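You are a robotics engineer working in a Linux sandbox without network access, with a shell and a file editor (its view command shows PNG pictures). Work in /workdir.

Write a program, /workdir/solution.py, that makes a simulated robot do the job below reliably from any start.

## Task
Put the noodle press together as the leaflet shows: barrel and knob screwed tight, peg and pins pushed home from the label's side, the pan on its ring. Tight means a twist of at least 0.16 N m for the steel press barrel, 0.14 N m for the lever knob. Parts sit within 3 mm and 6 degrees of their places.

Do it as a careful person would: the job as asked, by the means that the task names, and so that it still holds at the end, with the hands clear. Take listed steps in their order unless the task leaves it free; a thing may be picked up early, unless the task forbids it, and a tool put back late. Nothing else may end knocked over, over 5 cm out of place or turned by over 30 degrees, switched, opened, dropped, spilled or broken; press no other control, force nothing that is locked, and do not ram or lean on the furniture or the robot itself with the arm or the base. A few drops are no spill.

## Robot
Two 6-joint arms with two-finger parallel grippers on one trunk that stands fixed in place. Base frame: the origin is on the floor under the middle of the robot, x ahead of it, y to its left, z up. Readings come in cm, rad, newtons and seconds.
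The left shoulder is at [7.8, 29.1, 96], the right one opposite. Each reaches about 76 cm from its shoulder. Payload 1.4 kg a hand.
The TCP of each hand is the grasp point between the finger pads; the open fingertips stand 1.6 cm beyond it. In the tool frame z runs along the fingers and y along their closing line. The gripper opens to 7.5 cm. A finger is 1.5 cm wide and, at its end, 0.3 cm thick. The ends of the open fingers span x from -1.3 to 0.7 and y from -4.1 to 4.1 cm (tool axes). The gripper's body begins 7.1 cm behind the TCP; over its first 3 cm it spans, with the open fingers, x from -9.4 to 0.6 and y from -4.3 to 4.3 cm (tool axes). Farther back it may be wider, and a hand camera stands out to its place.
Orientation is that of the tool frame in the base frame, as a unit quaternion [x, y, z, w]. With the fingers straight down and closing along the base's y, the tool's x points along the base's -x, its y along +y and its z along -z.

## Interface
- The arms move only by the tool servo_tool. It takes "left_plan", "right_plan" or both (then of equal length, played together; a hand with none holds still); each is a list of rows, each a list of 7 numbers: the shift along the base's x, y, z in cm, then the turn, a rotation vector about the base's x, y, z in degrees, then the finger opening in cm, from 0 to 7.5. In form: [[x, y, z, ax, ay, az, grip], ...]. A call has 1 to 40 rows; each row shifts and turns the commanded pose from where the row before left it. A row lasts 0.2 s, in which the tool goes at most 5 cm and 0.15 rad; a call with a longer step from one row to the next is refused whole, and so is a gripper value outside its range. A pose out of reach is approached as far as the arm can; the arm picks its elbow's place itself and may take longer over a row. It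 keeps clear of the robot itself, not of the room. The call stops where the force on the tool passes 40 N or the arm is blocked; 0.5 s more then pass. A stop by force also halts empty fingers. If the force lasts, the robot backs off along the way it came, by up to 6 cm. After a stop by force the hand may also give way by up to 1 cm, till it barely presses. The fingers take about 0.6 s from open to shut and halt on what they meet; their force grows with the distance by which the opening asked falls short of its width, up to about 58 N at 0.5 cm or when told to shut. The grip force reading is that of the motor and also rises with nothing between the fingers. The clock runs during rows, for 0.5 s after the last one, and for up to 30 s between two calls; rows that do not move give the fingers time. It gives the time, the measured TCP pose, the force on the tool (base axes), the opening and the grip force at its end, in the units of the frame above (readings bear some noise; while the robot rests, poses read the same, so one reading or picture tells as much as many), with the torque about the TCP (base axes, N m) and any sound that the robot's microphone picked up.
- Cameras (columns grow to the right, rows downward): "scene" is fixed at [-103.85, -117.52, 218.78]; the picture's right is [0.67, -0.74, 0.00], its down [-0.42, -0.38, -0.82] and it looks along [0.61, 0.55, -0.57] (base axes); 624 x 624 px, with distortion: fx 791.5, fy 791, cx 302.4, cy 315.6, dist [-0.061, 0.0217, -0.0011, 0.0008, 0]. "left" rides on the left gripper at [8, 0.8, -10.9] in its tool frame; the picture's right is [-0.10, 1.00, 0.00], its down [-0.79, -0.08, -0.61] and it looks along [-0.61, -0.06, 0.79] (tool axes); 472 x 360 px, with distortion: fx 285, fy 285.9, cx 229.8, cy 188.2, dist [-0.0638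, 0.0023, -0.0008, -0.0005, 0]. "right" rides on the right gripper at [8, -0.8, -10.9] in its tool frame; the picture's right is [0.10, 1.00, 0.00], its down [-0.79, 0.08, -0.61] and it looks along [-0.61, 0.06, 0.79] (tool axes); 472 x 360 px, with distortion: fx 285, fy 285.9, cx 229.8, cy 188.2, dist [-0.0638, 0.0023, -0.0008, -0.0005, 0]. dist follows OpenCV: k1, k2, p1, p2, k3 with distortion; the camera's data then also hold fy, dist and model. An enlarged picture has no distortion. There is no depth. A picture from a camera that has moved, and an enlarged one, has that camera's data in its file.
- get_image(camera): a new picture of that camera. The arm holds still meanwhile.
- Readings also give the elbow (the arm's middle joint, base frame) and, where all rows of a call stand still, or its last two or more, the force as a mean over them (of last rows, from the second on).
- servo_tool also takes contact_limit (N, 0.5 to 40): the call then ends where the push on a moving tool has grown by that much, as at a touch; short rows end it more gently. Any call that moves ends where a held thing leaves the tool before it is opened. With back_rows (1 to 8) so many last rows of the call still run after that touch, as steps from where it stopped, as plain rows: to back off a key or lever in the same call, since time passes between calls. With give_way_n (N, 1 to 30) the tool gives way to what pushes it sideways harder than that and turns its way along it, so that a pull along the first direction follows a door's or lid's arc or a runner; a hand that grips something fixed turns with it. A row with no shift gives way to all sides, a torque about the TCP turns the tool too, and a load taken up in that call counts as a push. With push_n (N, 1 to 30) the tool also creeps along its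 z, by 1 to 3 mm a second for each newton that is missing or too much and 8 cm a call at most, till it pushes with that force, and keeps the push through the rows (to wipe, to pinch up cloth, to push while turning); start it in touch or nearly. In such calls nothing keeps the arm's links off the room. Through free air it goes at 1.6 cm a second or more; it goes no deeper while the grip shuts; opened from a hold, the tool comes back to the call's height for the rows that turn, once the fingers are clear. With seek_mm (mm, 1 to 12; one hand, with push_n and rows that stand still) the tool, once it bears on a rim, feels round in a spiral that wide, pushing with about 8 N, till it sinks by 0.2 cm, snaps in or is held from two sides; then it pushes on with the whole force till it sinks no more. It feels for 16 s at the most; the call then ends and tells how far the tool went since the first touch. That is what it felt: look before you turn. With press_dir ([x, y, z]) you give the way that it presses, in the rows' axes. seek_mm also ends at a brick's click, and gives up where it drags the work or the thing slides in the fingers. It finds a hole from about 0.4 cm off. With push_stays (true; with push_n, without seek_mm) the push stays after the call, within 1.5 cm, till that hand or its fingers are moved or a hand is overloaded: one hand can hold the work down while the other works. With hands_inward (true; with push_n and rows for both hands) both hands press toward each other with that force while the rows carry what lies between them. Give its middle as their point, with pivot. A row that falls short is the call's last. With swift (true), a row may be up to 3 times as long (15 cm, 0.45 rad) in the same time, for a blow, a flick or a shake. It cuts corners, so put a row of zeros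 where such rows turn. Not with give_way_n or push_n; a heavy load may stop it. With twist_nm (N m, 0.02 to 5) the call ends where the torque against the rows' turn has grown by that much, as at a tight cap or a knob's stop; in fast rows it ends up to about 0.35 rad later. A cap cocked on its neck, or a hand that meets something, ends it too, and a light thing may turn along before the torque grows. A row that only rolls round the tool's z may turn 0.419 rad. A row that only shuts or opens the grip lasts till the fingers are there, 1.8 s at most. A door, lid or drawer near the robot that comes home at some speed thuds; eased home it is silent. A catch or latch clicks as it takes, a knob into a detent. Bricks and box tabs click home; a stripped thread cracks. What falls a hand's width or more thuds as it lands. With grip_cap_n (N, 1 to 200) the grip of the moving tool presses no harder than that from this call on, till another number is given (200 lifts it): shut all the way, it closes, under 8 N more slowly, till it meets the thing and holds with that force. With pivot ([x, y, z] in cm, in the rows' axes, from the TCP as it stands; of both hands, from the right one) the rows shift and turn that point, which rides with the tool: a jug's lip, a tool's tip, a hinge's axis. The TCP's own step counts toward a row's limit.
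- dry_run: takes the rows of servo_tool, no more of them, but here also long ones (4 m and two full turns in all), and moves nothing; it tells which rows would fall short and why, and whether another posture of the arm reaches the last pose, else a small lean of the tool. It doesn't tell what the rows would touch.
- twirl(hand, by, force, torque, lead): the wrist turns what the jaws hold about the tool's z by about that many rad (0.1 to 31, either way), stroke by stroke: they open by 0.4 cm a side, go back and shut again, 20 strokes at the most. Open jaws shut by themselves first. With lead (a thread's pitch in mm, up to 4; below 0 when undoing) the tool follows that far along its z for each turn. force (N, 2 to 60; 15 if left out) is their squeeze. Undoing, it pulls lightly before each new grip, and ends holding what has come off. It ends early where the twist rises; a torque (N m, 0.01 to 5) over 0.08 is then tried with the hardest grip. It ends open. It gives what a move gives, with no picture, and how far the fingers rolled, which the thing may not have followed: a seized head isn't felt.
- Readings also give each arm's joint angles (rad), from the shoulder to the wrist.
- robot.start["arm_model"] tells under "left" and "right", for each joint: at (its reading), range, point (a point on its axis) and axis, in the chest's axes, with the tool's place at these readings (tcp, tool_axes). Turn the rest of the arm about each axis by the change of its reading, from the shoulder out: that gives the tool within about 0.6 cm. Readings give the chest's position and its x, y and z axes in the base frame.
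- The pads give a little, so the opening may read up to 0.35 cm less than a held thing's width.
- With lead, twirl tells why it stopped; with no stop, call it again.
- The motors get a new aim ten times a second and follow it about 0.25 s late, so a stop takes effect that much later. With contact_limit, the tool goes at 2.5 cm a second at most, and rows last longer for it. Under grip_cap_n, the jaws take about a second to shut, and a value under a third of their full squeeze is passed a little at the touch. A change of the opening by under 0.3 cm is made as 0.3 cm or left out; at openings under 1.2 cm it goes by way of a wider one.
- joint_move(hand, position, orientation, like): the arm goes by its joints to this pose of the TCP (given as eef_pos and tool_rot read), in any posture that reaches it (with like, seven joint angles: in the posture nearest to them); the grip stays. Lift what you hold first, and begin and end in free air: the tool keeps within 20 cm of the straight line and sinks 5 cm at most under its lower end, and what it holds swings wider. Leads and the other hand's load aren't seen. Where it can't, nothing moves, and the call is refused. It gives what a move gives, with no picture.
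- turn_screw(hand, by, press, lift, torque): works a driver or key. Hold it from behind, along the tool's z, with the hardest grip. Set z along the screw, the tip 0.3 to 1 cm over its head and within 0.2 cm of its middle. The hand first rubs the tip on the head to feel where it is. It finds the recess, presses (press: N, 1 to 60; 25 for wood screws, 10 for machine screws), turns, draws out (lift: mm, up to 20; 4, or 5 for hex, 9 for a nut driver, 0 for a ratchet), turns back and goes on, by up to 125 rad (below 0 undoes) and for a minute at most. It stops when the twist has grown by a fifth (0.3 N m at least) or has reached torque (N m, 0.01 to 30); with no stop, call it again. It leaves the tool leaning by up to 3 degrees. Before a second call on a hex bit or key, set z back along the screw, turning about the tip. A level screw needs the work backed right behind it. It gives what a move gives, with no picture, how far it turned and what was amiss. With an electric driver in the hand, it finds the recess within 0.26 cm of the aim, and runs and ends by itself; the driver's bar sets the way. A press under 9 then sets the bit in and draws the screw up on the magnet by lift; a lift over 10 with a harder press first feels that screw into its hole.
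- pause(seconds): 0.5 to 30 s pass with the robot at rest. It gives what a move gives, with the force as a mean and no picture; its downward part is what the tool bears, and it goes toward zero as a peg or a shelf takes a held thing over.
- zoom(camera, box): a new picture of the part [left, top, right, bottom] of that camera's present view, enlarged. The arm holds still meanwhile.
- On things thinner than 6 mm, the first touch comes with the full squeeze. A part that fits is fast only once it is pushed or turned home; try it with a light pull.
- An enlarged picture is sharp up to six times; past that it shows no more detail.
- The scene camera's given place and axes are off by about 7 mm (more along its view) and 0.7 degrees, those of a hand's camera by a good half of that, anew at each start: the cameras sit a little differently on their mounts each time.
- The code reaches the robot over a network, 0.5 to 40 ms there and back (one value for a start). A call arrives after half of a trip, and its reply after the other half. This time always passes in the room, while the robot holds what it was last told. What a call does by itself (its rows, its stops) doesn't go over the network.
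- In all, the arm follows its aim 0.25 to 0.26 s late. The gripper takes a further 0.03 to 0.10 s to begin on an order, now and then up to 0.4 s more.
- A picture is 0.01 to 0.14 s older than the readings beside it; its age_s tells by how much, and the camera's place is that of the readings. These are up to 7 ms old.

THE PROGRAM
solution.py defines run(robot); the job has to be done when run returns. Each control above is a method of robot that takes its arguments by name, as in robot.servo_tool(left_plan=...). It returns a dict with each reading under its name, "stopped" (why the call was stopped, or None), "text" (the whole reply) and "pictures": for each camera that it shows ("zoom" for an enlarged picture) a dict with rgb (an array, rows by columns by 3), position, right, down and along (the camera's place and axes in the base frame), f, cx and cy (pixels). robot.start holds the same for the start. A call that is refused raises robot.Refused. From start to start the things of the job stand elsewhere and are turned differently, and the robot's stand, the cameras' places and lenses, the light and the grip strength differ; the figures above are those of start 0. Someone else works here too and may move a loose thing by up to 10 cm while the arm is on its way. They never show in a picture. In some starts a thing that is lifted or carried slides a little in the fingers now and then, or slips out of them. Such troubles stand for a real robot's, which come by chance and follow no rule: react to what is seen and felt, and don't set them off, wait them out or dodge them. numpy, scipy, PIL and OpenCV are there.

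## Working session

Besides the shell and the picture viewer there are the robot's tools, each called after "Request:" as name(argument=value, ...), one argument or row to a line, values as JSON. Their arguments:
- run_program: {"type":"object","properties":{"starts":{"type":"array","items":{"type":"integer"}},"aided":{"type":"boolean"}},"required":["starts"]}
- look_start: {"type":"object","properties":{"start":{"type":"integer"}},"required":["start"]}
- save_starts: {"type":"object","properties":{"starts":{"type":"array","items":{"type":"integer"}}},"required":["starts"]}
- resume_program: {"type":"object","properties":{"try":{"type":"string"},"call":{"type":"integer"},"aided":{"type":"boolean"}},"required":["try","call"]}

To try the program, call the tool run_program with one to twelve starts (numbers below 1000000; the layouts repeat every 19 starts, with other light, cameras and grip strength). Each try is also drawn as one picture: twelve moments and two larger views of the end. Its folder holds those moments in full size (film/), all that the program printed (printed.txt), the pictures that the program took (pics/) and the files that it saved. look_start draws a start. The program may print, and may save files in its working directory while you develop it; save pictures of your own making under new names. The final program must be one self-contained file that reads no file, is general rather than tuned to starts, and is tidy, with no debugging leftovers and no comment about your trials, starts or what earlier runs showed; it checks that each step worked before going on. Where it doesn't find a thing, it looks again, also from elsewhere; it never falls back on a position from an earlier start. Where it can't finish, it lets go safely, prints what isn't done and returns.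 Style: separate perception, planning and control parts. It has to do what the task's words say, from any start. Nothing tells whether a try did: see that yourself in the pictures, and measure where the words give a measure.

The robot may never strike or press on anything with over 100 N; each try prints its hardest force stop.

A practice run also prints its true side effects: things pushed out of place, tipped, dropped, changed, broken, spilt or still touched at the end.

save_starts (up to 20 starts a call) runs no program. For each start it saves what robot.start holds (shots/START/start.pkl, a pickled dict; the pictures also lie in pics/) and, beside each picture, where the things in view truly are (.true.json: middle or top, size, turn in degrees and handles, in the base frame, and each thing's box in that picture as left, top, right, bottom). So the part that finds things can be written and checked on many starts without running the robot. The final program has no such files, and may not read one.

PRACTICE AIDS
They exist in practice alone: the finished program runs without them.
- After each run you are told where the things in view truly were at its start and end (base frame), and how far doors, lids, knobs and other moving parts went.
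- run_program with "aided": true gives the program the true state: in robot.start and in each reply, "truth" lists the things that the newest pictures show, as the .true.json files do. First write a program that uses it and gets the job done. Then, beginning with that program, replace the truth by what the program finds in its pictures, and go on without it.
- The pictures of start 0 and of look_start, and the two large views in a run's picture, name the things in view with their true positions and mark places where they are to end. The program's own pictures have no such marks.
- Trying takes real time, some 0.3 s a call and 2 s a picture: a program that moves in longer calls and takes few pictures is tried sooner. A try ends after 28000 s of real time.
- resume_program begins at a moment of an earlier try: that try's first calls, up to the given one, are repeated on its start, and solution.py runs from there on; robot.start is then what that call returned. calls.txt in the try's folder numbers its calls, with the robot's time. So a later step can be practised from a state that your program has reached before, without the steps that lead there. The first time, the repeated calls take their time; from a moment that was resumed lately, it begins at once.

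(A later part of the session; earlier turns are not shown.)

View /tmp/v1.png

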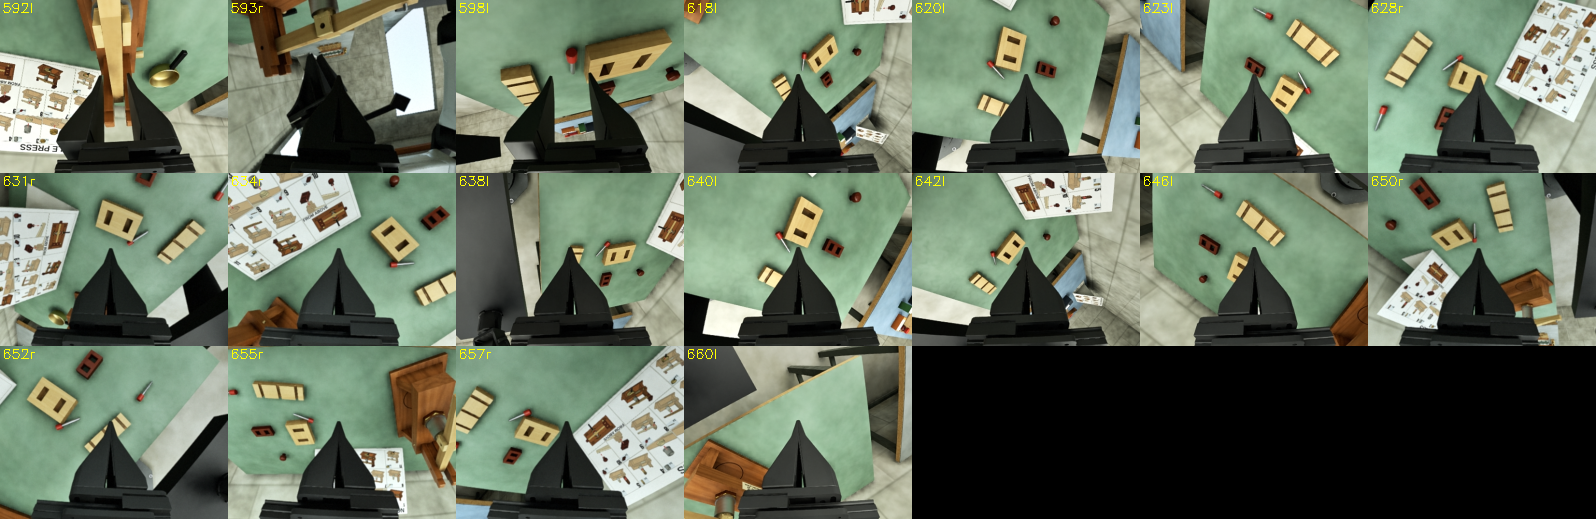

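View /tmp/v.png

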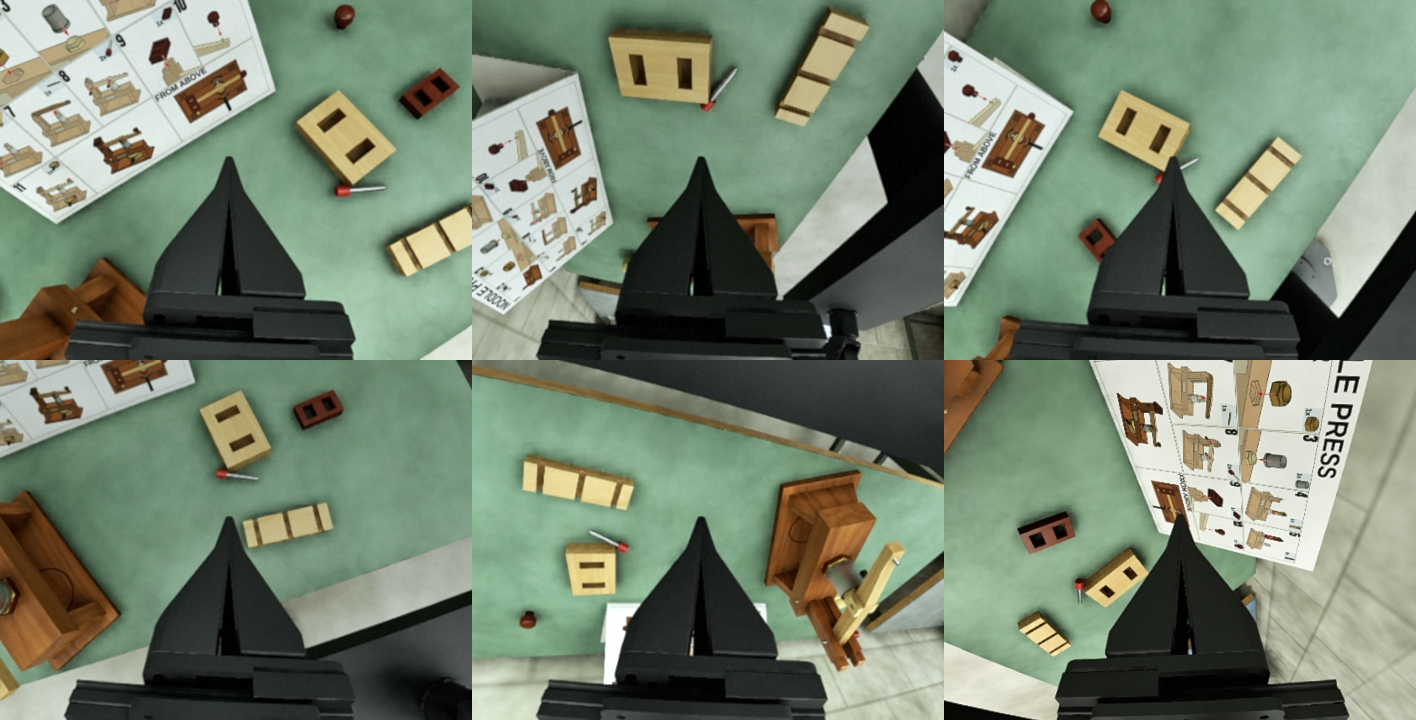

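```bash
cd /workdir; sed -n '594,620p' runs/053_start175/calls.txt; cat src/c1_vision.py
```

```text
594 1042.1 s zoom
595 1042.2 s zoom
596 1050.0 s servo_tool
597 1055.7 s servo_tool
598 1055.7 s get_image
599 1057.4 s servo_tool
600 1059.0 s servo_tool
601 1059.9 s servo_tool
602 1061.0 s servo_tool
603 1062.0 s servo_tool
604 1063.1 s servo_tool
605 1064.1 s servo_tool
606 1065.0 s servo_tool
607 1066.0 s servo_tool
608 1066.9 s servo_tool
609 1067.8 s servo_tool
610 1068.8 s servo_tool
611 1070.3 s servo_tool
612 1072.1 s servo_tool
613 1073.0 s servo_tool
614 1074.0 s joint_move
615 1077.2 s servo_tool
616 1078.4 s servo_tool
617 1082.9 s servo_tool
618 1083.0 s get_image
619 1086.9 s servo_tool
620 1086.9 s get_image


# ======================================================================================
# Perception 1: fitting the models' edges to pictures
# ======================================================================================

class Unknown:
    """A vector that the pictures are to tell, with a normal prior around zero."""

    def __init__(self, spread):
        self.spread = np.array(spread, float)
        self.value = np.zeros(len(self.spread))


def assign(unknowns, values):
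    for unknown, value in zip(unknowns, values):
        unknown.value = value.copy()


def spread6(shifts, turns):
    """Spreads of a pose from cm and degrees, each a number or one per axis."""
    return np.r_[np.broadcast_to(shifts, 3), np.broadcast_to(turns, 3) * DEG]


class Calibration:
    """What lies between an arm's readings and the true poses of its tool and camera."""

    PLAY = np.array([0.16, 0.07, 0.02, 0.03, 0.07, 0.07]) * DEG

    def __init__(self, hand):
        self.hand = hand
        self.offsets = Unknown(np.array([1.2, 1.5, 1.5, 2.5, 2.5, 2.5]) * DEG)
        self.footing = Unknown(spread6((0.9, 0.4, 0.5), (0.4, 0.8, 0.05)))
        self.mount = Unknown(spread6(0.35, 0.3))

    def base(self):
        at = frame(origin=arm_base(self.hand))
        return at @ twist(self.footing.value) @ inv(at)

    def forward(self, q):
        return self.base() @ forward(self.hand, q)

    def inverse(self, tools):
        return inverse(self.hand, inv(self.base()) @ tools)

    def balls(self, q, riding):
        centres, radii = arm_balls(self.hand, q, riding)
        return apply(self.base(), centres), radii

    def true_joints(self, read, strain=0.0):
        return read + self.offsets.value + joint_sag(self.hand, read) - self.PLAY * strain

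    def read_joints(self, true, strain=0.0):
        return 2 * true - self.true_joints(true, strain)


class Stance:
    """An arm as it stands at one moment."""

    def __init__(self, calibration, read, strain, width):
        self.calibration, self.hand, self.width = calibration, calibration.hand, width
        self.bent = calibration.true_joints(read, strain) - calibration.offsets.value
        self.slack = Unknown(spread6(0.05, 0.1))
        self.unknowns = [calibration.offsets, calibration.footing, self.slack]

    def joints(self):
        return self.bent + self.calibration.offsets.value

    def pose(self):
        return self.calibration.forward(self.joints()) @ twist(self.slack.value)

    def balls(self):
        return self.calibration.balls(self.joints(), hand_balls(self.width))


ALONG_PADS = np.array([1, 0, 1, 0, 1, 0])


class Body:
    """A thing of the job. It stands in the room or rides on a carrier: the stand or a hand.

    Its drag is the force (N) at which it has been felt to slide in its hole."""

    def __init__(self, kind, pivot, spread, rest=None):
        self.kind, self.shape, self.drag = kind, SHAPES[kind], 0.0
        self.put(pivot, spread, rest)

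    def put(self, pivot, spread, rest=None, carrier=None):
        """Believe it at carrier * pivot * rest, give or take the spread about the pivot."""
        self.carrier, self.pivot, self.error = carrier, pivot, Unknown(spread)
        self.rest = np.eye(4) if rest is None else rest

    def loosen(self, spread):
        """Believe it where it was last seen, give or take a spread; between the pads it can only have slid and swung."""
        kept = self.error.value * (1 if self.carrier is None or isinstance(self.carrier, Body) else ALONG_PADS)
        self.put(self.pivot @ twist(kept), spread, self.rest, self.carrier)

    def local(self):
        return self.pivot @ twist(self.error.value) @ self.rest

    def chain(self, picture=None):
        """The carriers, a hand taken as it stood when the picture was made."""
        if self.carrier is None:
            return []
        if isinstance(self.carrier, Body):
            return [self.carrier]
        return [picture.stances[self.carrier.hand] if picture else self.carrier.stance]

    def pose(self, picture=None):
        chain = self.chain(picture)
        return chain[0].pose() @ self.local() if chain else self.local()

    @property
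    def unknowns(self):
        return [self.error]

    def is_upset(self):
        return self.pose()[2, 2] < 0.88

    def middle(self):
        return apply(self.pose(), self.shape.middle)


def camera_pose(data):
    u, _, v = np.linalg.svd(np.array([data["right"], data["down"], data["along"]], float).T)
    return frame(u @ v, data["position"])


# Paints: the hue in degrees, its spread, and the least depth of colour.
HUES = {"green": (-135, 20, 0.08), "yellow": (-82, 17, 0.13), "brown": (-55, 11, 0.15), "red": (-20, 19, 0.15)}
SHINY = (0.2, 2.0, 2.0)


class Picture:
    """A pinhole picture, with the arms' stances at its moment."""

    def __init__(self, data, camera, stances, mount, tool_read=None):
        self.camera, self.stances, self.mount = camera, stances, mount
        self.focal = np.array([data["f"], data.get("fy") or data["f"]], float)
        self.centre = np.array([data["cx"], data["cy"]], float)
        self.rgb = np.ascontiguousarray(data["rgb"][..., :3])
        self.enlarged = data.get("dist") is None
        if not self.enlarged:
            self.rgb = cv2.undistort(self.rgb, self.intrinsics(), np.array(data["dist"], float))
        self.size = np.array(self.rgb.shape[1::-1])
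        self.given = camera_pose(data)
        self.stance = stances.get(camera)
        self.unknowns = [mount]
        if self.stance:
            self.given = inv(tool_read) @ self.given
            self.unknowns += self.stance.unknowns
            self.gripper = gripper_shape(self.stance.width)
        self._tones = self._paints = None

    def intrinsics(self):
        return np.array([[self.focal[0], 0, self.centre[0]], [0, self.focal[1], self.centre[1]], [0, 0, 1]])

    def pose(self):
        mounted = self.given @ twist(self.mount.value)
        return self.stance.pose() @ mounted if self.stance else mounted

    def view_of(self, body):
        return inv(self.pose()) @ body.pose(self)

    def project(self, points):
        return points[..., :2] / np.maximum(points[..., 2:], 1e-3) * self.focal + self.centre

    def tones(self):
        """Brightness and two colour differences; colour counts more, as shadows leave it alone."""
        if self._tones is None:
            mix = np.array([[0.33, 0.34, 0.33], [1.1, -1.1, 0], [-0.35, -0.35, 0.7]], np.float32)
            self._tones = cv2.GaussianBlur(cv2.transform(self.rgb.astype(np.float32), mix), (0, 0), 0.8)
        return self._tones

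    def paints(self):
        """How much each pixel looks like each paint, judged against the bench's green."""
        if self._paints is None:
            logs = np.log(cv2.GaussianBlur(self.rgb.astype(np.float32), (0, 0), 0.9) + 8)
            chroma, light = logs[..., ::2] - logs[..., 1:2], logs.mean(-1)
            greenish = (chroma[..., 0] < -0.09) & (chroma[..., 1] < -0.02) & (light > 3.9)
            bench = np.median(chroma[greenish], 0) if greenish.sum() > 3000 else np.float32([-0.21, -0.21])
            a, b = np.moveaxis(chroma - bench - 0.21, -1, 0)
            hue, depth = np.arctan2(b, a) / np.float32(DEG), np.hypot(a, b)
            paints = {name: np.clip((depth - least) / 0.07, 0, 1) * np.exp(-0.5 * (wrap(hue - mean, 360) / spread) ** 4)
                      for name, (mean, spread, least) in HUES.items()}
            paints["grey"] = np.clip((0.17 - depth) / 0.07, 0, 1)
            usual = cv2.blur(paints["green"] * light, (61, 61)) / (cv2.blur(paints["green"], (61, 61)) + 1e-4)
            odd = np.clip((np.abs(light - usual) - 0.12) / 0.4, 0, 1)
            paints["steel"] = np.maximum(np.minimum(paints["green"] + paints["grey"], 1) * odd, 0.7 * paints["grey"])
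            self._paints = {name: (255 * np.clip(p, 0, 1)).astype(np.uint8) for name, p in paints.items()}
        return self._paints

    def silhouette(self, shape, view, grow=0):
        mask = np.zeros(self.rgb.shape[:2], np.uint8)
        for hull in shape.hulls:
            seen = apply(view, hull)
            if seen[:, 2].max() > 2:
                ahead, behind = seen[seen[:, 2] > 1], seen[seen[:, 2] <= 1, None]
                cuts = behind + (ahead - behind) * (1 - behind[..., 2:]) / (ahead - behind)[..., 2:]
                pixels = self.project(np.vstack([ahead, *cuts]))
                cv2.fillConvexPoly(mask, cv2.convexHull(np.round(pixels).astype(np.int32)), 1)
        return cv2.dilate(mask, np.ones((2 * grow + 1,) * 2, np.uint8)) > 0

    def open_view(self, bodies, grow=2):
        """The pixels that show neither the robot nor any of the given bodies."""
        back = inv(self.pose())
        covered = self.silhouette(self.gripper, back @ self.stance.pose(), 5).astype(np.uint8)
        for centres, radii in [s.balls() for s in self.stances.values() if s is not self.stance]:
            for centre, radius in zip(apply(back, centres), radii):
                if centre[2] > max(radius, 0.5 * norm(centre[:2])):
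                    size = 1.25 * (radius + 0.3) * self.focal[0] * norm(centre) / centre[2] ** 2
                    cv2.circle(covered, tuple(int(v) for v in self.project(centre)), int(size), 1, -1)
        for body in bodies:
            covered |= self.silhouette(body.shape, self.view_of(body), grow)
        return covered == 0

    def contrast(self, pixels, normals, reach, shiny):
        """Along each normal, from -reach to reach: where the edges are and how strong, 0 to 1.

        On a shiny thing brightness hardly counts, as highlights would pass for edges."""
        steps = np.arange(-reach - 2, reach + 3)
        line = pixels[:, None] + steps[:, None] * normals[:, None]
        profile = 0
        for aside in (-2, 0, 2):
            at = (line + aside * normals[:, None, ::-1] * (-1, 1)).astype(np.float32)
            profile = profile + cv2.remap(self.tones(), at, None, cv2.INTER_LINEAR, borderMode=cv2.BORDER_REPLICATE) / 3
        slope = norm((profile[:, 2:] - profile[:, :-2]) * np.float32(SHINY if shiny else 1)) / 2
        before, here, after = slope[:, :-2], slope[:, 1:-1], slope[:, 2:]
        peak = (here > before) & (here >= after)
        places = steps[2:-2] + np.where(peak, 0.5 * (before - after) / np.minimum(before - 2 * here + after, -1e-6), 0)
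        strength = np.maximum(here / (profile[:, 2:-2, 0] + 50) - 0.008, 0) * peak
        return places, strength / (strength + 0.025)

    def blocked(self, points, bodies):
        """Which points (camera frame) the robot or the given bodies hide."""
        pose = self.pose()
        solids = [(b.shape, b.pose(self)) for b in bodies]
        if self.stance:
            solids.append((self.gripper, self.stance.pose()))
        balls = [s.balls() for hand, s in self.stances.items() if hand != self.camera]
        return hidden_from(pose[:3, 3], apply(pose, points), solids, balls)


def hidden_from(eye, points, solids, balls):
    """Which points lie behind posed shapes or behind sets of balls."""
    hidden = np.zeros(len(points), bool)
    ranges = norm(points - eye)
    rays = (points - eye) / ranges[:, None]
    for shape, pose in solids:
        middle = apply(pose, shape.middle) - eye
        near = ~hidden & (middle @ middle - (rays @ middle) ** 2 < (shape.radius + 0.2) ** 2)
        if near.any():
            back = inv(pose)
            hidden[near] = shape.hides(apply(back, eye), apply(back, points[near]), 0.06)
    for centres, radii in balls:
        ahead = rays @ (centres - eye).T
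        along = np.clip(ahead, 0, ranges[:, None])
        hidden |= (((centres - eye) ** 2).sum(1) - 2 * along * ahead + along ** 2 < (1.15 * radii + 0.1) ** 2).any(1)
    return hidden


def outline(picture, shape, view, others, most=350):
    """Evenly spread edge points of a shape that are in view: model points and image normals."""
    eye = inv(view)[:3, 3]
    points, tangents = shape.edges(eye)
    seen = apply(view, points)
    pixels = picture.project(seen)
    along = picture.project(seen + Shape.STEP * tangents @ view[:3, :3].T) - pixels
    share = norm(along) / 3 * ((seen[:, 2] > 2) & (pixels > 5).all(1) & (pixels < picture.size - 6).all(1))
    share *= min(1.0, 2 * most / max(np.minimum(share, 1).sum(), 1))
    keep = np.flatnonzero(np.arange(len(points)) * 0.6180339887 % 1 < share)
    keep = keep[~shape.hides(eye, points[keep], -0.03)]
    keep = keep[~picture.blocked(seen[keep], others)]
    return points[keep], along[keep][:, ::-1] * (1, -1) / norm(along[keep])[:, None]


def edge_gradients(picture, view, points, normals):
    """Places of points along their normals, and how a twist of the body changes them."""
    seen = apply(view, points)
    pull = normals * picture.focal / seen[:, 2:]
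    pull = np.c_[pull, -(pull * seen[:, :2]).sum(1) / seen[:, 2]] @ view[:3, :3]
    return (picture.project(seen) * normals).sum(1), np.c_[pull, np.cross(points, pull)]


def search_edges(strength, effect):
    """Cross-entropy search for the standard-normal error that lays most points on edges."""
    _, sizes, axes = np.linalg.svd(effect, full_matrices=False)
    sizes = sizes / np.sqrt(len(effect))
    axes = axes[sizes > 0.6]
    if not len(axes):
        return np.zeros(effect.shape[1])
    effect = (effect @ axes.T).astype(np.float32)
    reach, rows = strength.shape[1] // 2, np.arange(len(effect))[:, None]
    random = np.random.default_rng(0)
    tries, scale = random.normal(size=(3000, len(axes))) * 1.3, np.full(len(axes), 0.6)
    for blur in np.geomspace(max(sizes[0] / 6, 1.0), 0.8, 5):
        field = np.zeros_like(strength, np.float32)
        for k in range(-int(2.5 * blur), int(2.5 * blur) + 1):
            np.maximum(field, np.roll(strength, k, 1) * np.exp(-0.5 * (k / blur) ** 2), out=field)
        field[:, [0, -1]] = field.mean()
        places = np.clip((effect @ tries.T.astype(np.float32) + reach + 0.5).astype(int), 0, 2 * reach)
        score = field[rows, places].mean(0) - 0.004 * (tries ** 2).sum(1)
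        best = tries[np.argsort(-score)[:25]]
        scale = np.minimum(0.75 * scale, 1.5 * blur / sizes[:len(axes)])
        tries = np.vstack([best, np.repeat(best, 36, 0) + random.normal(size=(900, len(axes))) * scale])
    return best[0] @ axes


class Match:
    """The edges of one body in one picture, found within a covariance of its expected view."""

    def __init__(self, picture, body, covariance, others):
        self.picture, self.body = picture, body
        self.quality, self.count = 0.0, 0
        expected = picture.view_of(body)
        root = np.linalg.cholesky(covariance + np.diag(spread6(0.02, 0.1) ** 2))
        error = np.zeros(6)
        for stage, width in enumerate((None, 2.5, 1.2)):
            view = expected @ twist(root @ error)
            if stage < 2:
                points, normals = outline(picture, body.shape, view, others, 150 if stage == 0 else 350)
            if len(points) < 12:
                return
            places, effect = edge_gradients(picture, view, points, normals)
            effect = effect @ root
            reach = int(np.clip(3 * norm(effect).mean() + 4, 6, 110)) if stage == 0 else 7
            offsets, strength = picture.contrast(picture.project(apply(view, points)), normals, reach, body.kind == "pin")
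            if stage == 0:
                error = search_edges(strength, effect)
                continue
            step, rows = np.zeros(6), np.arange(len(points))
            for tolerance in (width, 0.75 * width, 0.6 * width):
                fit = strength * np.exp(-0.5 * ((offsets - (effect @ step)[:, None]) / tolerance) ** 2)
                pick = fit.argmax(1)
                weights, found = fit[rows, pick], offsets[rows, pick]
                step = np.linalg.solve(effect.T @ (effect * weights[:, None]) + np.eye(6),
                                       effect.T @ (weights * found) - error)
            error = error + step
        self.view, self.count = expected @ twist(root @ error), len(points)
        self.points, self.normals, self.places = points, normals, places + found
        self.weights = strength[rows, pick] * (np.abs(found - effect @ step) < 2.5)
        self.quality = self.agreement(self.view)

    def agreement(self, view=None):
        """The share of the edges in view that the picture bears out, 0 to 1."""
        view = self.picture.view_of(self.body) if view is None else view
        misses = self.places - edge_gradients(self.picture, view, self.points, self.normals)[0]
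        return float((self.weights * np.exp(-0.5 * (misses / 1.3) ** 2)).mean())


class Adjustment:
    """Least squares over some unknowns, from any number of matches."""

    def __init__(self, unknowns):
        self.unknowns = list(dict.fromkeys(unknowns))
        ends = np.cumsum([len(u.value) for u in self.unknowns])
        self.starts = {u: end - len(u.value) for u, end in zip(self.unknowns, ends)}
        self.prior = np.concatenate([u.spread for u in self.unknowns]) ** -2.0
        self.covariance = np.diag(1 / self.prior)

    def effect(self, picture, body):
        """The body's view, the columns that bear on it, and their effect as twists of the body."""
        view = picture.view_of(body)
        back, columns, twists = inv(view), [], []
        involved = picture.unknowns + body.unknowns + [u for c in body.chain(picture) for u in c.unknowns]
        for unknown in dict.fromkeys(involved):
            for i in range(len(unknown.value) if unknown in self.starts else 0):
                unknown.value[i] += 1e-5
                d = (back @ picture.view_of(body)) * 1e5
                unknown.value[i] -= 1e-5
                columns.append(self.starts[unknown] + i)
                twists.append([d[0, 3], d[1, 3], d[2, 3], d[2, 1], d[0, 2], d[1, 0]])
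        return view, np.array(columns, int), np.array(twists).reshape(-1, 6).T

    def match(self, picture, body, bodies, inflate=1.0):
        _, columns, effect = self.effect(picture, body)
        covariance = effect @ self.covariance[np.ix_(columns, columns)] @ effect.T
        return Match(picture, body, covariance * inflate ** 2, [b for b in bodies if b is not body])

    def solve(self, matches, tolerances=(20, 6, 2.5, 1.2, 1.0), rounds=2):
        for _ in range(rounds):
            terms = []
            for m in matches:
                view, columns, effect = self.effect(m.picture, m.body)
                places, gradients = edge_gradients(m.picture, view, m.points, m.normals)
                terms.append((columns, gradients @ effect, m.places - places, m.weights * min(1.0, 100 / m.count)))
            values = np.concatenate([u.value for u in self.unknowns])
            step = np.zeros(len(values))
            for tolerance in tolerances:
                information, pull = np.diag(self.prior), -self.prior * values
                for columns, gradients, misses, weights in terms:
                    weights = weights / (1 + ((misses - gradients @ step[columns]) / tolerance) ** 2) ** 1.5
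                    information[np.ix_(columns, columns)] += gradients.T @ (gradients * weights[:, None])
                    pull[columns] += gradients.T @ (weights * misses)
                step = np.linalg.solve(information, pull)
            for unknown, start in self.starts.items():
                unknown.value += step[start:start + len(unknown.value)]
            tolerances = tolerances[-3:]
        self.covariance = np.linalg.inv(information)


def fit(pictures, targets, bodies, also=(), fixed=False, lead=None):
    """Fit the targets' poses, unless they are fixed, and other unknowns to the pictures, the lead camera's first.

    Gives each target's quality of fit and number of edge points."""
    adjustment = Adjustment([b.error for b in targets if not fixed] + list(also))
    trials = [adjustment.match(p, b, bodies) for b, p in itertools.product(targets, pictures) if not p.enlarged]
    pairs = [(m.body, m.picture) for m in sorted(trials, key=lambda m: (m.picture.camera != lead, -m.quality ** 2 * m.count))]
    matches = []
    for body, picture in pairs + [(b, p) for b, p in itertools.product(targets, pictures) if p.enlarged]:
        match = adjustment.match(picture, body, bodies, 1.5 if matches else 1.0)
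        if match.quality > 0.25:
            matches.append(match)
            adjustment.solve(matches, rounds=1)
    matches = [adjustment.match(p, b, bodies, 3.0) for p in pictures for b in targets]
    matches = [m for m in matches if m.count]
    adjustment.solve([m for m in matches if m.quality > 0.2])
    result = {}
    for body in targets:
        own = [m for m in matches if m.body is body]
        count = sum(m.count for m in own)
        result[body] = (sum(m.agreement() * m.count for m in own) / max(count, 1), count)
    return result


def fit_jointly(pictures, targets, bodies, also):
    """The best of the fits that begin with either hand's camera, as one view alone may mislead."""
    unknowns, tries = [b.error for b in targets] + list(also), []
    start = [u.value for u in unknowns]
    for lead in (None, *HANDS):
        assign(unknowns, start)
        found = fit(pictures, targets, bodies, also, lead=lead)
        tries.append((sum(quality * count / (count + 100) for quality, count in found.values()), found, [u.value for u in unknowns]))
    say("leads", [round(t[0], 2) for t in tries])
    _, found, values = max(tries, key=lambda t: t[0])
    assign(unknowns, values)
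    return found
```

```bash
cd /workdir; cat src/b_kinematics.py; cat runs/053_start175/pics/999_left.json
```

```text
# ======================================================================================
# Kinematics
# ======================================================================================

HANDS = ("left", "right")
SIDE = {"left": 1.0, "right": -1.0}
JOINT_LOW = np.array([-2.583, -1.536, 0.035, -1.536, 0.035, -2.059])
JOINT_HIGH = np.array([3.019, 2.059, 3.054, 1.536, 3.107, 2.059])
SHOULDER, UPPER_ARM, FOREARM, ELBOW_OFFSET, WRIST_LINK = 2.0, 26.4, 24.5, 6.0, 7.4
TOOL_AHEAD, TOOL_ASIDE = 16.63, 4.4


def arm_base(hand):
    return np.array([6.0, 30.0 * SIDE[hand], 96.0])


def linkage(hand, q):
    """Tool poses and the points of the arm (shoulder, elbow, wrist hinge, wrist) for joint angles."""
    q, side = np.asarray(q, float), SIDE[hand]
    swing = -side * q[..., 0]
    out = np.stack([np.cos(swing), np.sin(swing), 0 * swing], -1)
    across = np.stack([-np.sin(swing), np.cos(swing), 0 * swing], -1)
    pitch = np.cumsum(q[..., 1:4], -1)[..., None]
    ahead = out[..., None, :] * np.sin(pitch) + Z * np.cos(pitch)
    below = out[..., None, :] * np.cos(pitch) - Z * np.sin(pitch)
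    shoulder = arm_base(hand) + SHOULDER * out
    elbow = shoulder + UPPER_ARM * ahead[..., 0, :]
    hinge = elbow + FOREARM * ahead[..., 1, :] - ELBOW_OFFSET * below[..., 1, :]
    wrist = hinge + WRIST_LINK * ahead[..., 2, :]
    sway, roll = q[..., 4:5], -side * q[..., 5:6]
    z = ahead[..., 2, :] * np.sin(sway) - side * across * np.cos(sway)
    x0 = below[..., 2, :]
    y0 = across * np.sin(sway) + side * ahead[..., 2, :] * np.cos(sway)
    x, y = x0 * np.cos(roll) + y0 * np.sin(roll), y0 * np.cos(roll) - x0 * np.sin(roll)
    tool = np.zeros(q.shape[:-1] + (4, 4))
    tool[..., :3, :] = np.stack([x, y, z, wrist + TOOL_AHEAD * z + TOOL_ASIDE * x], -1)
    tool[..., 3, 3] = 1
    return tool, dict(shoulder=shoulder, elbow=elbow, hinge=hinge, wrist=wrist,
                      across=across, sway_axis=x0, elbow_back=-below[..., 1, :])


def forward(hand, q):
    return linkage(hand, q)[0]


def inverse(hand, tool):
    """Joint angles for tool poses; NaN where a pose is out of reach."""
    side = SIDE[hand]
    x, z, p = tool[..., :3, 0], tool[..., :3, 2], tool[..., :3, 3]
    wrist = p - TOOL_AHEAD * z - TOOL_ASIDE * x - arm_base(hand)
    swing = np.arctan2(wrist[..., 1], wrist[..., 0])
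    c, s = np.cos(swing), np.sin(swing)
    pitch = (np.arctan2(z[..., 0] * c + z[..., 1] * s, z[..., 2]) + 0.5) % (2 * np.pi) - 0.5
    sway = np.arccos(np.clip(side * (z[..., 0] * s - z[..., 1] * c), -1, 1))
    out = np.hypot(wrist[..., 0], wrist[..., 1]) - SHOULDER - WRIST_LINK * np.sin(pitch)
    up = wrist[..., 2] - WRIST_LINK * np.cos(pitch)
    lower = np.hypot(FOREARM, ELBOW_OFFSET)
    k = (out ** 2 + up ** 2 - UPPER_ARM ** 2 - lower ** 2) / (2 * UPPER_ARM * lower)
    bend = np.arccos(np.where(np.abs(k) < 1, k, np.nan))
    lift = np.arctan2(out, up) - np.arctan2(lower * np.sin(bend), UPPER_ARM + lower * np.cos(bend))
    elbow = bend + np.arctan2(ELBOW_OFFSET, FOREARM)
    x0 = np.stack([np.cos(pitch) * c, np.cos(pitch) * s, -np.sin(pitch)], -1)
    roll = -side * np.arctan2((np.cross(x0, x) * z).sum(-1), (x0 * x).sum(-1))
    return np.stack([-side * swing, lift, elbow, pitch - lift - elbow, sway, roll], -1)


def jacobian(hand, q, point=np.zeros(3)):
    """How a point on the tool shifts (cm) and the tool turns for each joint, in base axes."""
    tools = forward(hand, q + 1e-6 * np.eye(7, 6, -1))
    places, spins = tools[:, :3] @ np.r_[point, 1], tools[1:, :3, :3] @ tools[0, :3, :3].T
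    return np.vstack([(places[1:] - places[0]).T, spins[:, 2, 1], spins[:, 0, 2], spins[:, 1, 0]]) * 1e6


def pose_error(tool, target, point=np.zeros(3)):
    """The shift of a point on the tool and the turn that lead to the target, in base axes."""
    spin = Rotation.from_matrix(target[:3, :3] @ tool[:3, :3].T).as_rotvec()
    return np.r_[apply(target, point) - apply(tool, point), spin]


def joint_room(q):
    """How far joint angles are from their ends, a stretched elbow, a folded wrist and a wrist over the shoulder."""
    low, high = np.maximum(JOINT_LOW, [-9, -9, 0.5, -9, 0.3, -9]), np.minimum(JOINT_HIGH, [9, 9, 9, 9, 2.84, 9])
    pitch = np.cumsum(q[..., 1:4], -1)
    out = SHOULDER + np.sin(pitch) @ (UPPER_ARM, FOREARM, WRIST_LINK) - ELBOW_OFFSET * np.cos(pitch[..., 1])
    return np.nan_to_num(np.minimum(np.minimum(q - low, high - q).min(-1), (out - 7.0) / 40), nan=-1.0)


def joint_sag(hand, q):
    """How far the links bend beyond the motors' readings under the arm's own weight."""
    tool, at = linkage(hand, q)
    weights = [(12.0, (at["shoulder"] + at["elbow"]) / 2), (10.0, (at["elbow"] + at["hinge"]) / 2),
               (9.0, at["wrist"]), (7.0, tool[..., :3, :] @ np.array([-4, 0, -9, 1.0]))]
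    joints = [(at["shoulder"], at["across"], 0.04), (at["elbow"], at["across"], 0.08), (at["hinge"], at["across"], 0.2),
              (at["wrist"], -SIDE[hand] * at["sway_axis"], 0.7)]
    sag = np.zeros(np.shape(q))
    for j, (point, axis, give) in enumerate(joints):
        lever = sum(w * (c - point) for w, c in weights[j:]) / 100
        sag[..., j + 1] = give * DEG * (lever[..., 0] * axis[..., 1] - lever[..., 1] * axis[..., 0])
    return sag


EYE = np.array([8.0, 0.0, -10.9])
FINGER_BALLS = np.array([(x, r, z, r) for z, r, xs in [
    (1.42, 0.18, (-0.7, 0, 0.57)), (0.75, 0.27, (-1.35, -0.45, 0.48)), (0.0, 0.4, (-1.95, -0.8, 0.35)),
    (-1.0, 0.6, (-2.7, -1.3, 0.15)), (-2.2, 0.83, (-3.6, -1.9, -0.1)), (-3.5, 1.15, (-4.5, -2.5, -0.4)),
    (-5.2, 1.45, (-8.0, -5.5, -3.0, -0.7))] for x in xs])
HAND_BALLS = np.array(
    [(x, y, -7.0, 1.5) for x in (-8.0, -4.4, -0.8) for y in (-3.8, -1.3, 1.3, 3.8)]
    + [(-4.4, 0, z, 3.1) for z in (-10, -13.5, -17)] + [(-8.2, 0, -9.5, 2.0)]
    + [(x, 0, -11.6, 1.0) for x in (0.5, 3, 5.5)] + [(8.7, 0, -11.6, 2.2)])


def hand_balls(width):
    """Balls (x, y, z, radius) that cover the gripper and its camera, in the tool frame."""
    finger = FINGER_BALLS + (0, width / 2, 0, 0)
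    return np.vstack([finger, finger * (1, -1, 1, 1), HAND_BALLS])


def arm_balls(hand, q, riding):
    """Centres and radii of balls that cover the arm, after those that ride on the tool."""
    tool, at = linkage(hand, q)
    crank = at["elbow"] + ELBOW_OFFSET * at["elbow_back"]
    links = [(at["wrist"] - d * at["sway_axis"], 3.7) for d in (5.5, 8.5)] + [(at["hinge"], 4.8)]
    links += [(crank + t * (at["hinge"] - crank), 3.9) for t in (0.8, 0.6, 0.4, 0.2)] + [(crank, 5.0), (at["elbow"], 5.5)]
    links += [(at["shoulder"] + t * (at["elbow"] - at["shoulder"]), 4.5) for t in (0.75, 0.5, 0.25, 0.0)]
    carried = riding[:, :3] @ np.swapaxes(tool[..., :3, :3], -1, -2) + tool[..., None, :3, 3]
    return (np.concatenate([carried, np.stack([c for c, _ in links], -2)], -2),
            np.r_[riding[:, 3], [r for _, r in links]])
{"position": [22.76, 22.25, 117.21], "right": [-0.9155, -0.2555, -0.3109], "down": [-0.3099, 0.9404, 0.1397], "along": [0.2566, 0.2242, -0.9402], "f": 285.0, "cx": 229.8, "cy": 188.2, "fy": 285.9, "dist": [-0.0638, 0.0023, -0.0008, -0.0005, 0], "model": "radial", "age_s": 0.048}
```

```bash
cd /workdir; cat src/f_control.py
```

```text
# ======================================================================================
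# Control
# ======================================================================================

STIFFNESS = np.array([80.0, 80.0, 80.0, 10.0, 10.0, 10.0])
DEAD_BAND = np.array([0.006, 0.020, 0.014, 0.016, 0.016, 0.011])
JOINT_SETS = np.array(list(itertools.product((0.0, 1.0), repeat=6)))[1:]


class Arm:
    """One arm's state. Each joint trails its aim by a bias and, either way, by its friction.

    The doubt that the robot's commanded pose still matches the aim grows with each move."""

    def __init__(self, hand, reply):
        self.hand, self.calibration = hand, Calibration(hand)
        self.bias, self.friction, self.heading = np.zeros(6), DEAD_BAND.copy(), np.zeros(6)
        self.grip, self.aim, self.pressing, self.trail = 7.5, None, np.zeros(6), []
        self.held, self.held_width, self.weight, self.doubt = None, 0.0, 0.0, 0.0
        self.tool_read = self.read = self.width = self.stance = None
        self.note(reply)
        self.camera = inv(forward(hand, self.read)) @ camera_pose(reply["pictures"][hand])

    def note(self, reply):
        hand = self.hand
        tool = frame(Rotation.from_quat(reply[hand + "_tool_rot"]).as_matrix(), reply[hand + "_eef_pos"])
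        self.width, self.torque = reply[hand + "_grip_width"], np.array(reply[hand + "_torque"])
        self.force = np.array(reply.get(hand + "_mean force", reply[hand + "_contact_force"]))
        read, trust = np.delete(reply[hand + "_joint angles"], 2), np.repeat([0.07, 1.0], 3)
        slopes = jacobian(hand, read) * trust[:, None]
        miss = pose_error(forward(hand, read), tool) * trust
        self.read, self.tool_read = read + np.linalg.solve(slopes.T @ slopes + 0.7 * np.eye(6), slopes.T @ miss), tool
        if self.aim is None:
            self.aim = self.read.copy()
        self.stance = Stance(self.calibration, self.read, self.strain(), self.width)

    def strain(self):
        return np.clip(2 * (self.aim - self.read - self.bias) / self.friction, -1, 1)

    def joints(self):
        return self.stance.joints()

    def tool(self):
        return self.calibration.forward(self.joints())

    def holds(self):
        return self.width > 0.3 * self.held_width

    def yield_to(self, q, force, torque=np.zeros(3), point=np.zeros(3)):
        """How far the aims have to lead for the tool to exert a force (N) and torque (N m)."""
        return jacobian(self.hand, q, point).T @ np.r_[np.asarray(force) / 100, torque] / STIFFNESS

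    def wrench(self, force, point):
        """A force at a point on the tool, as a force and a torque about the TCP."""
        return np.r_[force, np.cross(self.tool()[:3, :3] @ point, force) / 100]

    def lead(self, q):
        """What the aims need beyond friction to keep the arm at q with its load."""
        if self.held is None:
            return self.bias
        middle = apply(self.held.local(), self.held.shape.middle)
        return self.bias + self.yield_to(q, self.weight * Z, point=middle)

    def aims_along(self, path, wrenches=np.zeros(6), ease=False):
        """Aims for rows of true joint angles and of wrenches.

        A joint that need not move keeps its aim, or is eased so that it does not break loose by itself."""
        aims, aim, reached = [], self.aim - self.pressing, self.joints()
        if ease:
            aim = np.clip(aim, self.rest_aim() - 0.55 * self.friction, self.rest_aim() + 0.55 * self.friction)
        wrenches = np.broadcast_to(wrenches, np.shape(path))
        self.heading = np.zeros(6)
        for i, q in enumerate(path):
            ahead = path[min(i + 2, len(path) - 1)] - reached
            moves = (np.abs(ahead) > 0.0012) | (self.heading * (q - reached) > 0)
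            self.heading = np.where(moves, np.sign(np.where(np.abs(q - reached) > 0.002, q - reached, ahead)), self.heading)
            wanted = self.calibration.read_joints(q, self.heading) + self.lead(q) + self.friction * self.heading
            aim, reached = np.where(moves, wanted, aim), np.where(moves, q, reached)
            self.pressing = self.yield_to(q, wrenches[i, :3], wrenches[i, 3:]) if wrenches[i].any() else np.zeros(6)
            aims.append(aim + self.pressing)
        return np.array(aims)

    def learn(self, before):
        """After a move through free air, correct bias and friction by how far the joints trail."""
        trail = self.aim - self.read - self.lead(self.joints()) - self.friction * self.heading
        stuck = np.abs(self.read - before) < 0.0015
        self.doubt += 2.0 * (np.abs(trail * self.heading) > 0.012 + DEAD_BAND).any()
        trail = np.clip(trail + 0.002 * stuck * self.heading, -0.02, 0.02) * np.abs(self.heading)
        self.bias = np.clip(self.bias + 0.45 * trail, -1.5 * DEAD_BAND, 1.5 * DEAD_BAND)
        self.friction = np.clip(self.friction + 0.15 * trail * self.heading, 0.4 * DEAD_BAND, 2 * DEAD_BAND)

    def rest_aim(self):
        return self.read + self.lead(self.joints())


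def rows_between(a, b, grip):
    step = pose_error(a, b)
    count = int(max(norm(step[:3]) / 4.8, norm(step[3:]) / 0.145)) + 1
    return [[*map(float, step[:3] / count), *map(float, step[3:] / count / DEG), float(grip)]] * count


def paced(hand, corners, speed):
    """Joint angles for each row along a path that slows down at its corners."""
    path = []
    for a, b in zip(corners, corners[1:]):
        tools = forward(hand, np.linspace(a, b, 9))
        steps = np.array([pose_error(s, t) for s, t in zip(tools, tools[1:])])
        rows = max(8 * norm(steps[:, :3]).max() / 4.0, 8 * norm(steps[:, 3:]).max() / 0.125, np.abs(b - a).max() / 0.12)
        count = int(rows / speed + 2.5)
        pace = np.minimum(np.minimum(np.arange(count), np.arange(count)[::-1]) + 1, 3)
        path += list(a + np.outer(np.cumsum(pace) / pace.sum(), b - a))


class Rig:
    """The robot: both arms and the cameras."""

    def __init__(self, robot):
        self.robot, self.speed = robot, 1.0
        self.arms = {hand: Arm(hand, robot.start) for hand in HANDS}
        self.scene_mount = Unknown(spread6((0.8, 0.8, 1.5), 0.8))

    def other(self, arm):
        return self.arms[HANDS[1 - HANDS.index(arm.hand)]]

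    def note(self, reply):
        for arm in self.arms.values():
            arm.note(reply)

    def as_picture(self, data, camera):
        stances = {hand: arm.stance for hand, arm in self.arms.items()}
        if camera == "scene":
            return Picture(data, camera, stances, self.scene_mount)
        arm = self.arms[camera]
        return Picture(data, camera, stances, arm.calibration.mount, forward(camera, arm.read))

    def picture(self, camera, box=None):
        if box is None:
            reply, name = self.robot.get_image(camera=camera), camera
        else:
            reply, name = self.robot.zoom(camera=camera, box=[int(v) for v in box]), "zoom"
        return self.as_picture(reply["pictures"][name], camera)

    def close_up(self, picture, point, span=15.0):
        """An enlarged part of a picture that has just been taken, about span cm wide around a point."""
        seen = apply(inv(picture.pose()), point)
        half = np.clip(span / 2 * picture.focal[0] / seen[2], 60, 150) * picture.size / picture.size[0]
        middle = np.clip(picture.project(seen), half, picture.size - half)
        return self.picture(picture.camera, np.r_[middle - half, middle + half])

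    def play(self, aims, rest=0, **stops):
        """Send rows of joint aims to one arm or both; tells whether all were in reach. A stop raises Halted."""
        plans, row_aims = {}, {}
        for arm, joints in aims.items():
            joints = np.clip(np.vstack([arm.aim, joints]), JOINT_LOW + 0.005, JOINT_HIGH - 0.005)
            tools, arm.aim = forward(arm.hand, joints), joints[-1]
            arm.doubt += np.abs(np.diff(joints, axis=0)).max(1).sum() / 6
            stretches = [rows_between(a, b, arm.grip) for a, b in zip(tools, tools[1:])]
            plans[arm] = [row for rows in stretches for row in rows]
            row_aims[arm] = [q for a, b, rows in zip(joints, joints[1:], stretches) for q in np.linspace(a, b, len(rows) + 1)[1:]]
        length = max(len(rows) for rows in plans.values()) + rest
        for arm, rows in plans.items():
            rows += [[0.0] * 6 + [float(arm.grip)]] * (length - len(rows))
        for i in range(0, length, 40):
            reply = self.robot.servo_tool(**{arm.hand + "_plan": rows[i:i + 40] for arm, rows in plans.items()}, **stops)
            self.note(reply)
            if reply["stopped"]:
                for arm in self.arms.values():
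                    arm.aim, arm.pressing, arm.doubt = arm.read.copy(), np.zeros(6), 2.0
                raise Halted(str(reply["stopped"]))
            last_row = re.search(r"out of reach.*?row (\d+)", reply["text"])
            if last_row:
                for arm in aims:
                    arm.aim, arm.doubt = row_aims[arm][:i + int(last_row[1])][-1], 2.0
                return False
        return True

    def set_aim(self, arm, aim):
        """Rows only shift the commanded pose; a move by the joints sets it outright."""
        tool = forward(arm.hand, aim)
        with contextlib.suppress(self.robot.Refused):
            reply = self.robot.joint_move(hand=arm.hand, position=tool[:3, 3].tolist(), like=np.insert(aim, 2, 0).tolist(),
                                          orientation=Rotation.from_matrix(tool[:3, :3]).as_quat().tolist())
            say("set_aim", arm.hand, (1e3 * (aim - arm.read)).round(), (1e3 * (aim - np.delete(reply[arm.hand + "_joint angles"], 2))).round())
            arm.aim, arm.pressing, arm.doubt = aim, np.zeros(6), 2.0 * bool(reply["stopped"])
            self.note(reply)

    def follow(self, paths, free=True):
        """Move along rows of true joint angles; free says that nothing is being touched."""
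        before = {arm: arm.read for arm in paths}
        self.play({arm: arm.aims_along(path, ease=free) for arm, path in paths.items()}, rest=int(free))
        for arm in paths:
            if arm.held and not arm.holds():
                raise Halted("the %s has slipped out" % arm.held.kind)
            if free:
                arm.learn(before[arm])

    def travel(self, arm, corners):
        """A long move through free air."""
        arm.bias, arm.trail = 0.5 * arm.bias, corners
        if arm.doubt >= 2:
            self.set_aim(arm, arm.rest_aim())
        self.follow({arm: paced(arm.hand, corners, min(self.speed, 0.75 if arm.held else 1.0))})
        if arm.doubt >= 1 and np.abs(arm.joints() - corners[-1]).max() < 0.12:
            self.set_aim(arm, arm.aim)
        if np.abs(arm.joints() - corners[-1]).max() > 0.06:
            raise Halted("the %s arm has not arrived" % arm.hand)

    def line(self, arm, targets, pace=1.2):
        """True joint angles along straight lines of the tool, at most pace cm a row."""
        tools = [arm.tool()]
        for target in targets:
            step = pose_error(tools[-1], target)
            count = int(max(norm(step[:3]), 15 * norm(step[3:])) / pace + 1.5)
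            t = np.arange(1, count + 1) / count
            tools += [blend(tools[-1], target, share) for share in 0.6 * t + 0.2 * (1 - np.cos(np.pi * t))]
        path = arm.calibration.inverse(np.array(tools[1:]))
        if np.isnan(path).any():
            raise Stuck("out of the %s arm's reach" % arm.hand)
        return path

    def glide(self, arm, *targets, pace=1.2, free=True):
        self.follow({arm: self.line(arm, targets, pace)}, free)

    def settle(self, arm, target, point=np.zeros(3), within=0.1, angle=1.0, axis=Z, along=0.15, spin=None, tries=8):
        """Bring a point on the tool to its target by nudging the joints that help most.

        Along an axis, and for the spin about it, other tolerances may hold."""
        scale = np.eye(6) / np.repeat([within, angle * DEG], 3)
        scale[:3, :3] += np.outer(axis, axis) * (1 / along - 1 / within)
        scale[3:, 3:] += np.outer(axis, axis) * (1 / (spin or angle) - 1 / angle) / DEG
        miss = np.zeros(6)
        for attempt in itertools.count():
            before, miss = miss, scale @ pose_error(arm.tool(), target, point)
            has_jumped = norm(miss) > 3 and norm(miss - before) > 1.5
            if norm(miss) < 1 + 0.07 * attempt or attempt >= tries + 3 * has_jumped:
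                return norm(miss)
            slopes = scale @ jacobian(arm.hand, arm.joints(), point) * JOINT_SETS[:, None]
            steps = np.linalg.pinv(slopes) @ miss
            jerks = (0.0025 + 0.0015 * (steps * arm.strain() <= 0)) * JOINT_SETS
            expected = norm(miss - (slopes @ steps[..., None])[..., 0]) ** 2 + ((slopes * jerks[:, None]) ** 2).sum((1, 2))
            expected += 3 * (np.abs(steps) < 0.0015).sum(1, where=JOINT_SETS > 0)
            step = steps[expected.argmin()]
            self.follow({arm: np.linspace(arm.joints(), arm.joints() + step, 2 + int(np.abs(step).max() / 0.03))[1:]})

    def nudge(self, arm, step):
        """Shift the joints' aims, whether or not the joints have followed so far."""
        self.play({arm: arm.aim + np.outer([0.5, 1.0], step)})

    def press(self, moves, **stops):
        """Move along rows of true joint angles against something that takes the given wrenches."""
        self.play({arm: arm.aims_along(path, wrenches) for arm, (path, wrenches) in moves.items()}, rest=1, **stops)

    def set_grip(self, arm, width):
        arm.grip = width
        self.play({arm: [arm.aim]})
        if width > 0 and abs(arm.width - width) > 0.4:
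            self.play({arm: [arm.aim]}, rest=2)

    def relax(self, *arms):
        """Take the aims back to where the arms are, so that they press on nothing; a stop on the way does the same."""
        with contextlib.suppress(Halted):
            for _ in range(3):
                counts = {arm: 3 + int(np.abs(arm.aim - arm.read).max() / 0.05) for arm in arms}
                if self.play({arm: np.linspace(arm.aim, arm.rest_aim(), count)[1:] for arm, count in counts.items()}):
                    break
        for arm in arms:
            arm.pressing = np.zeros(6)
```

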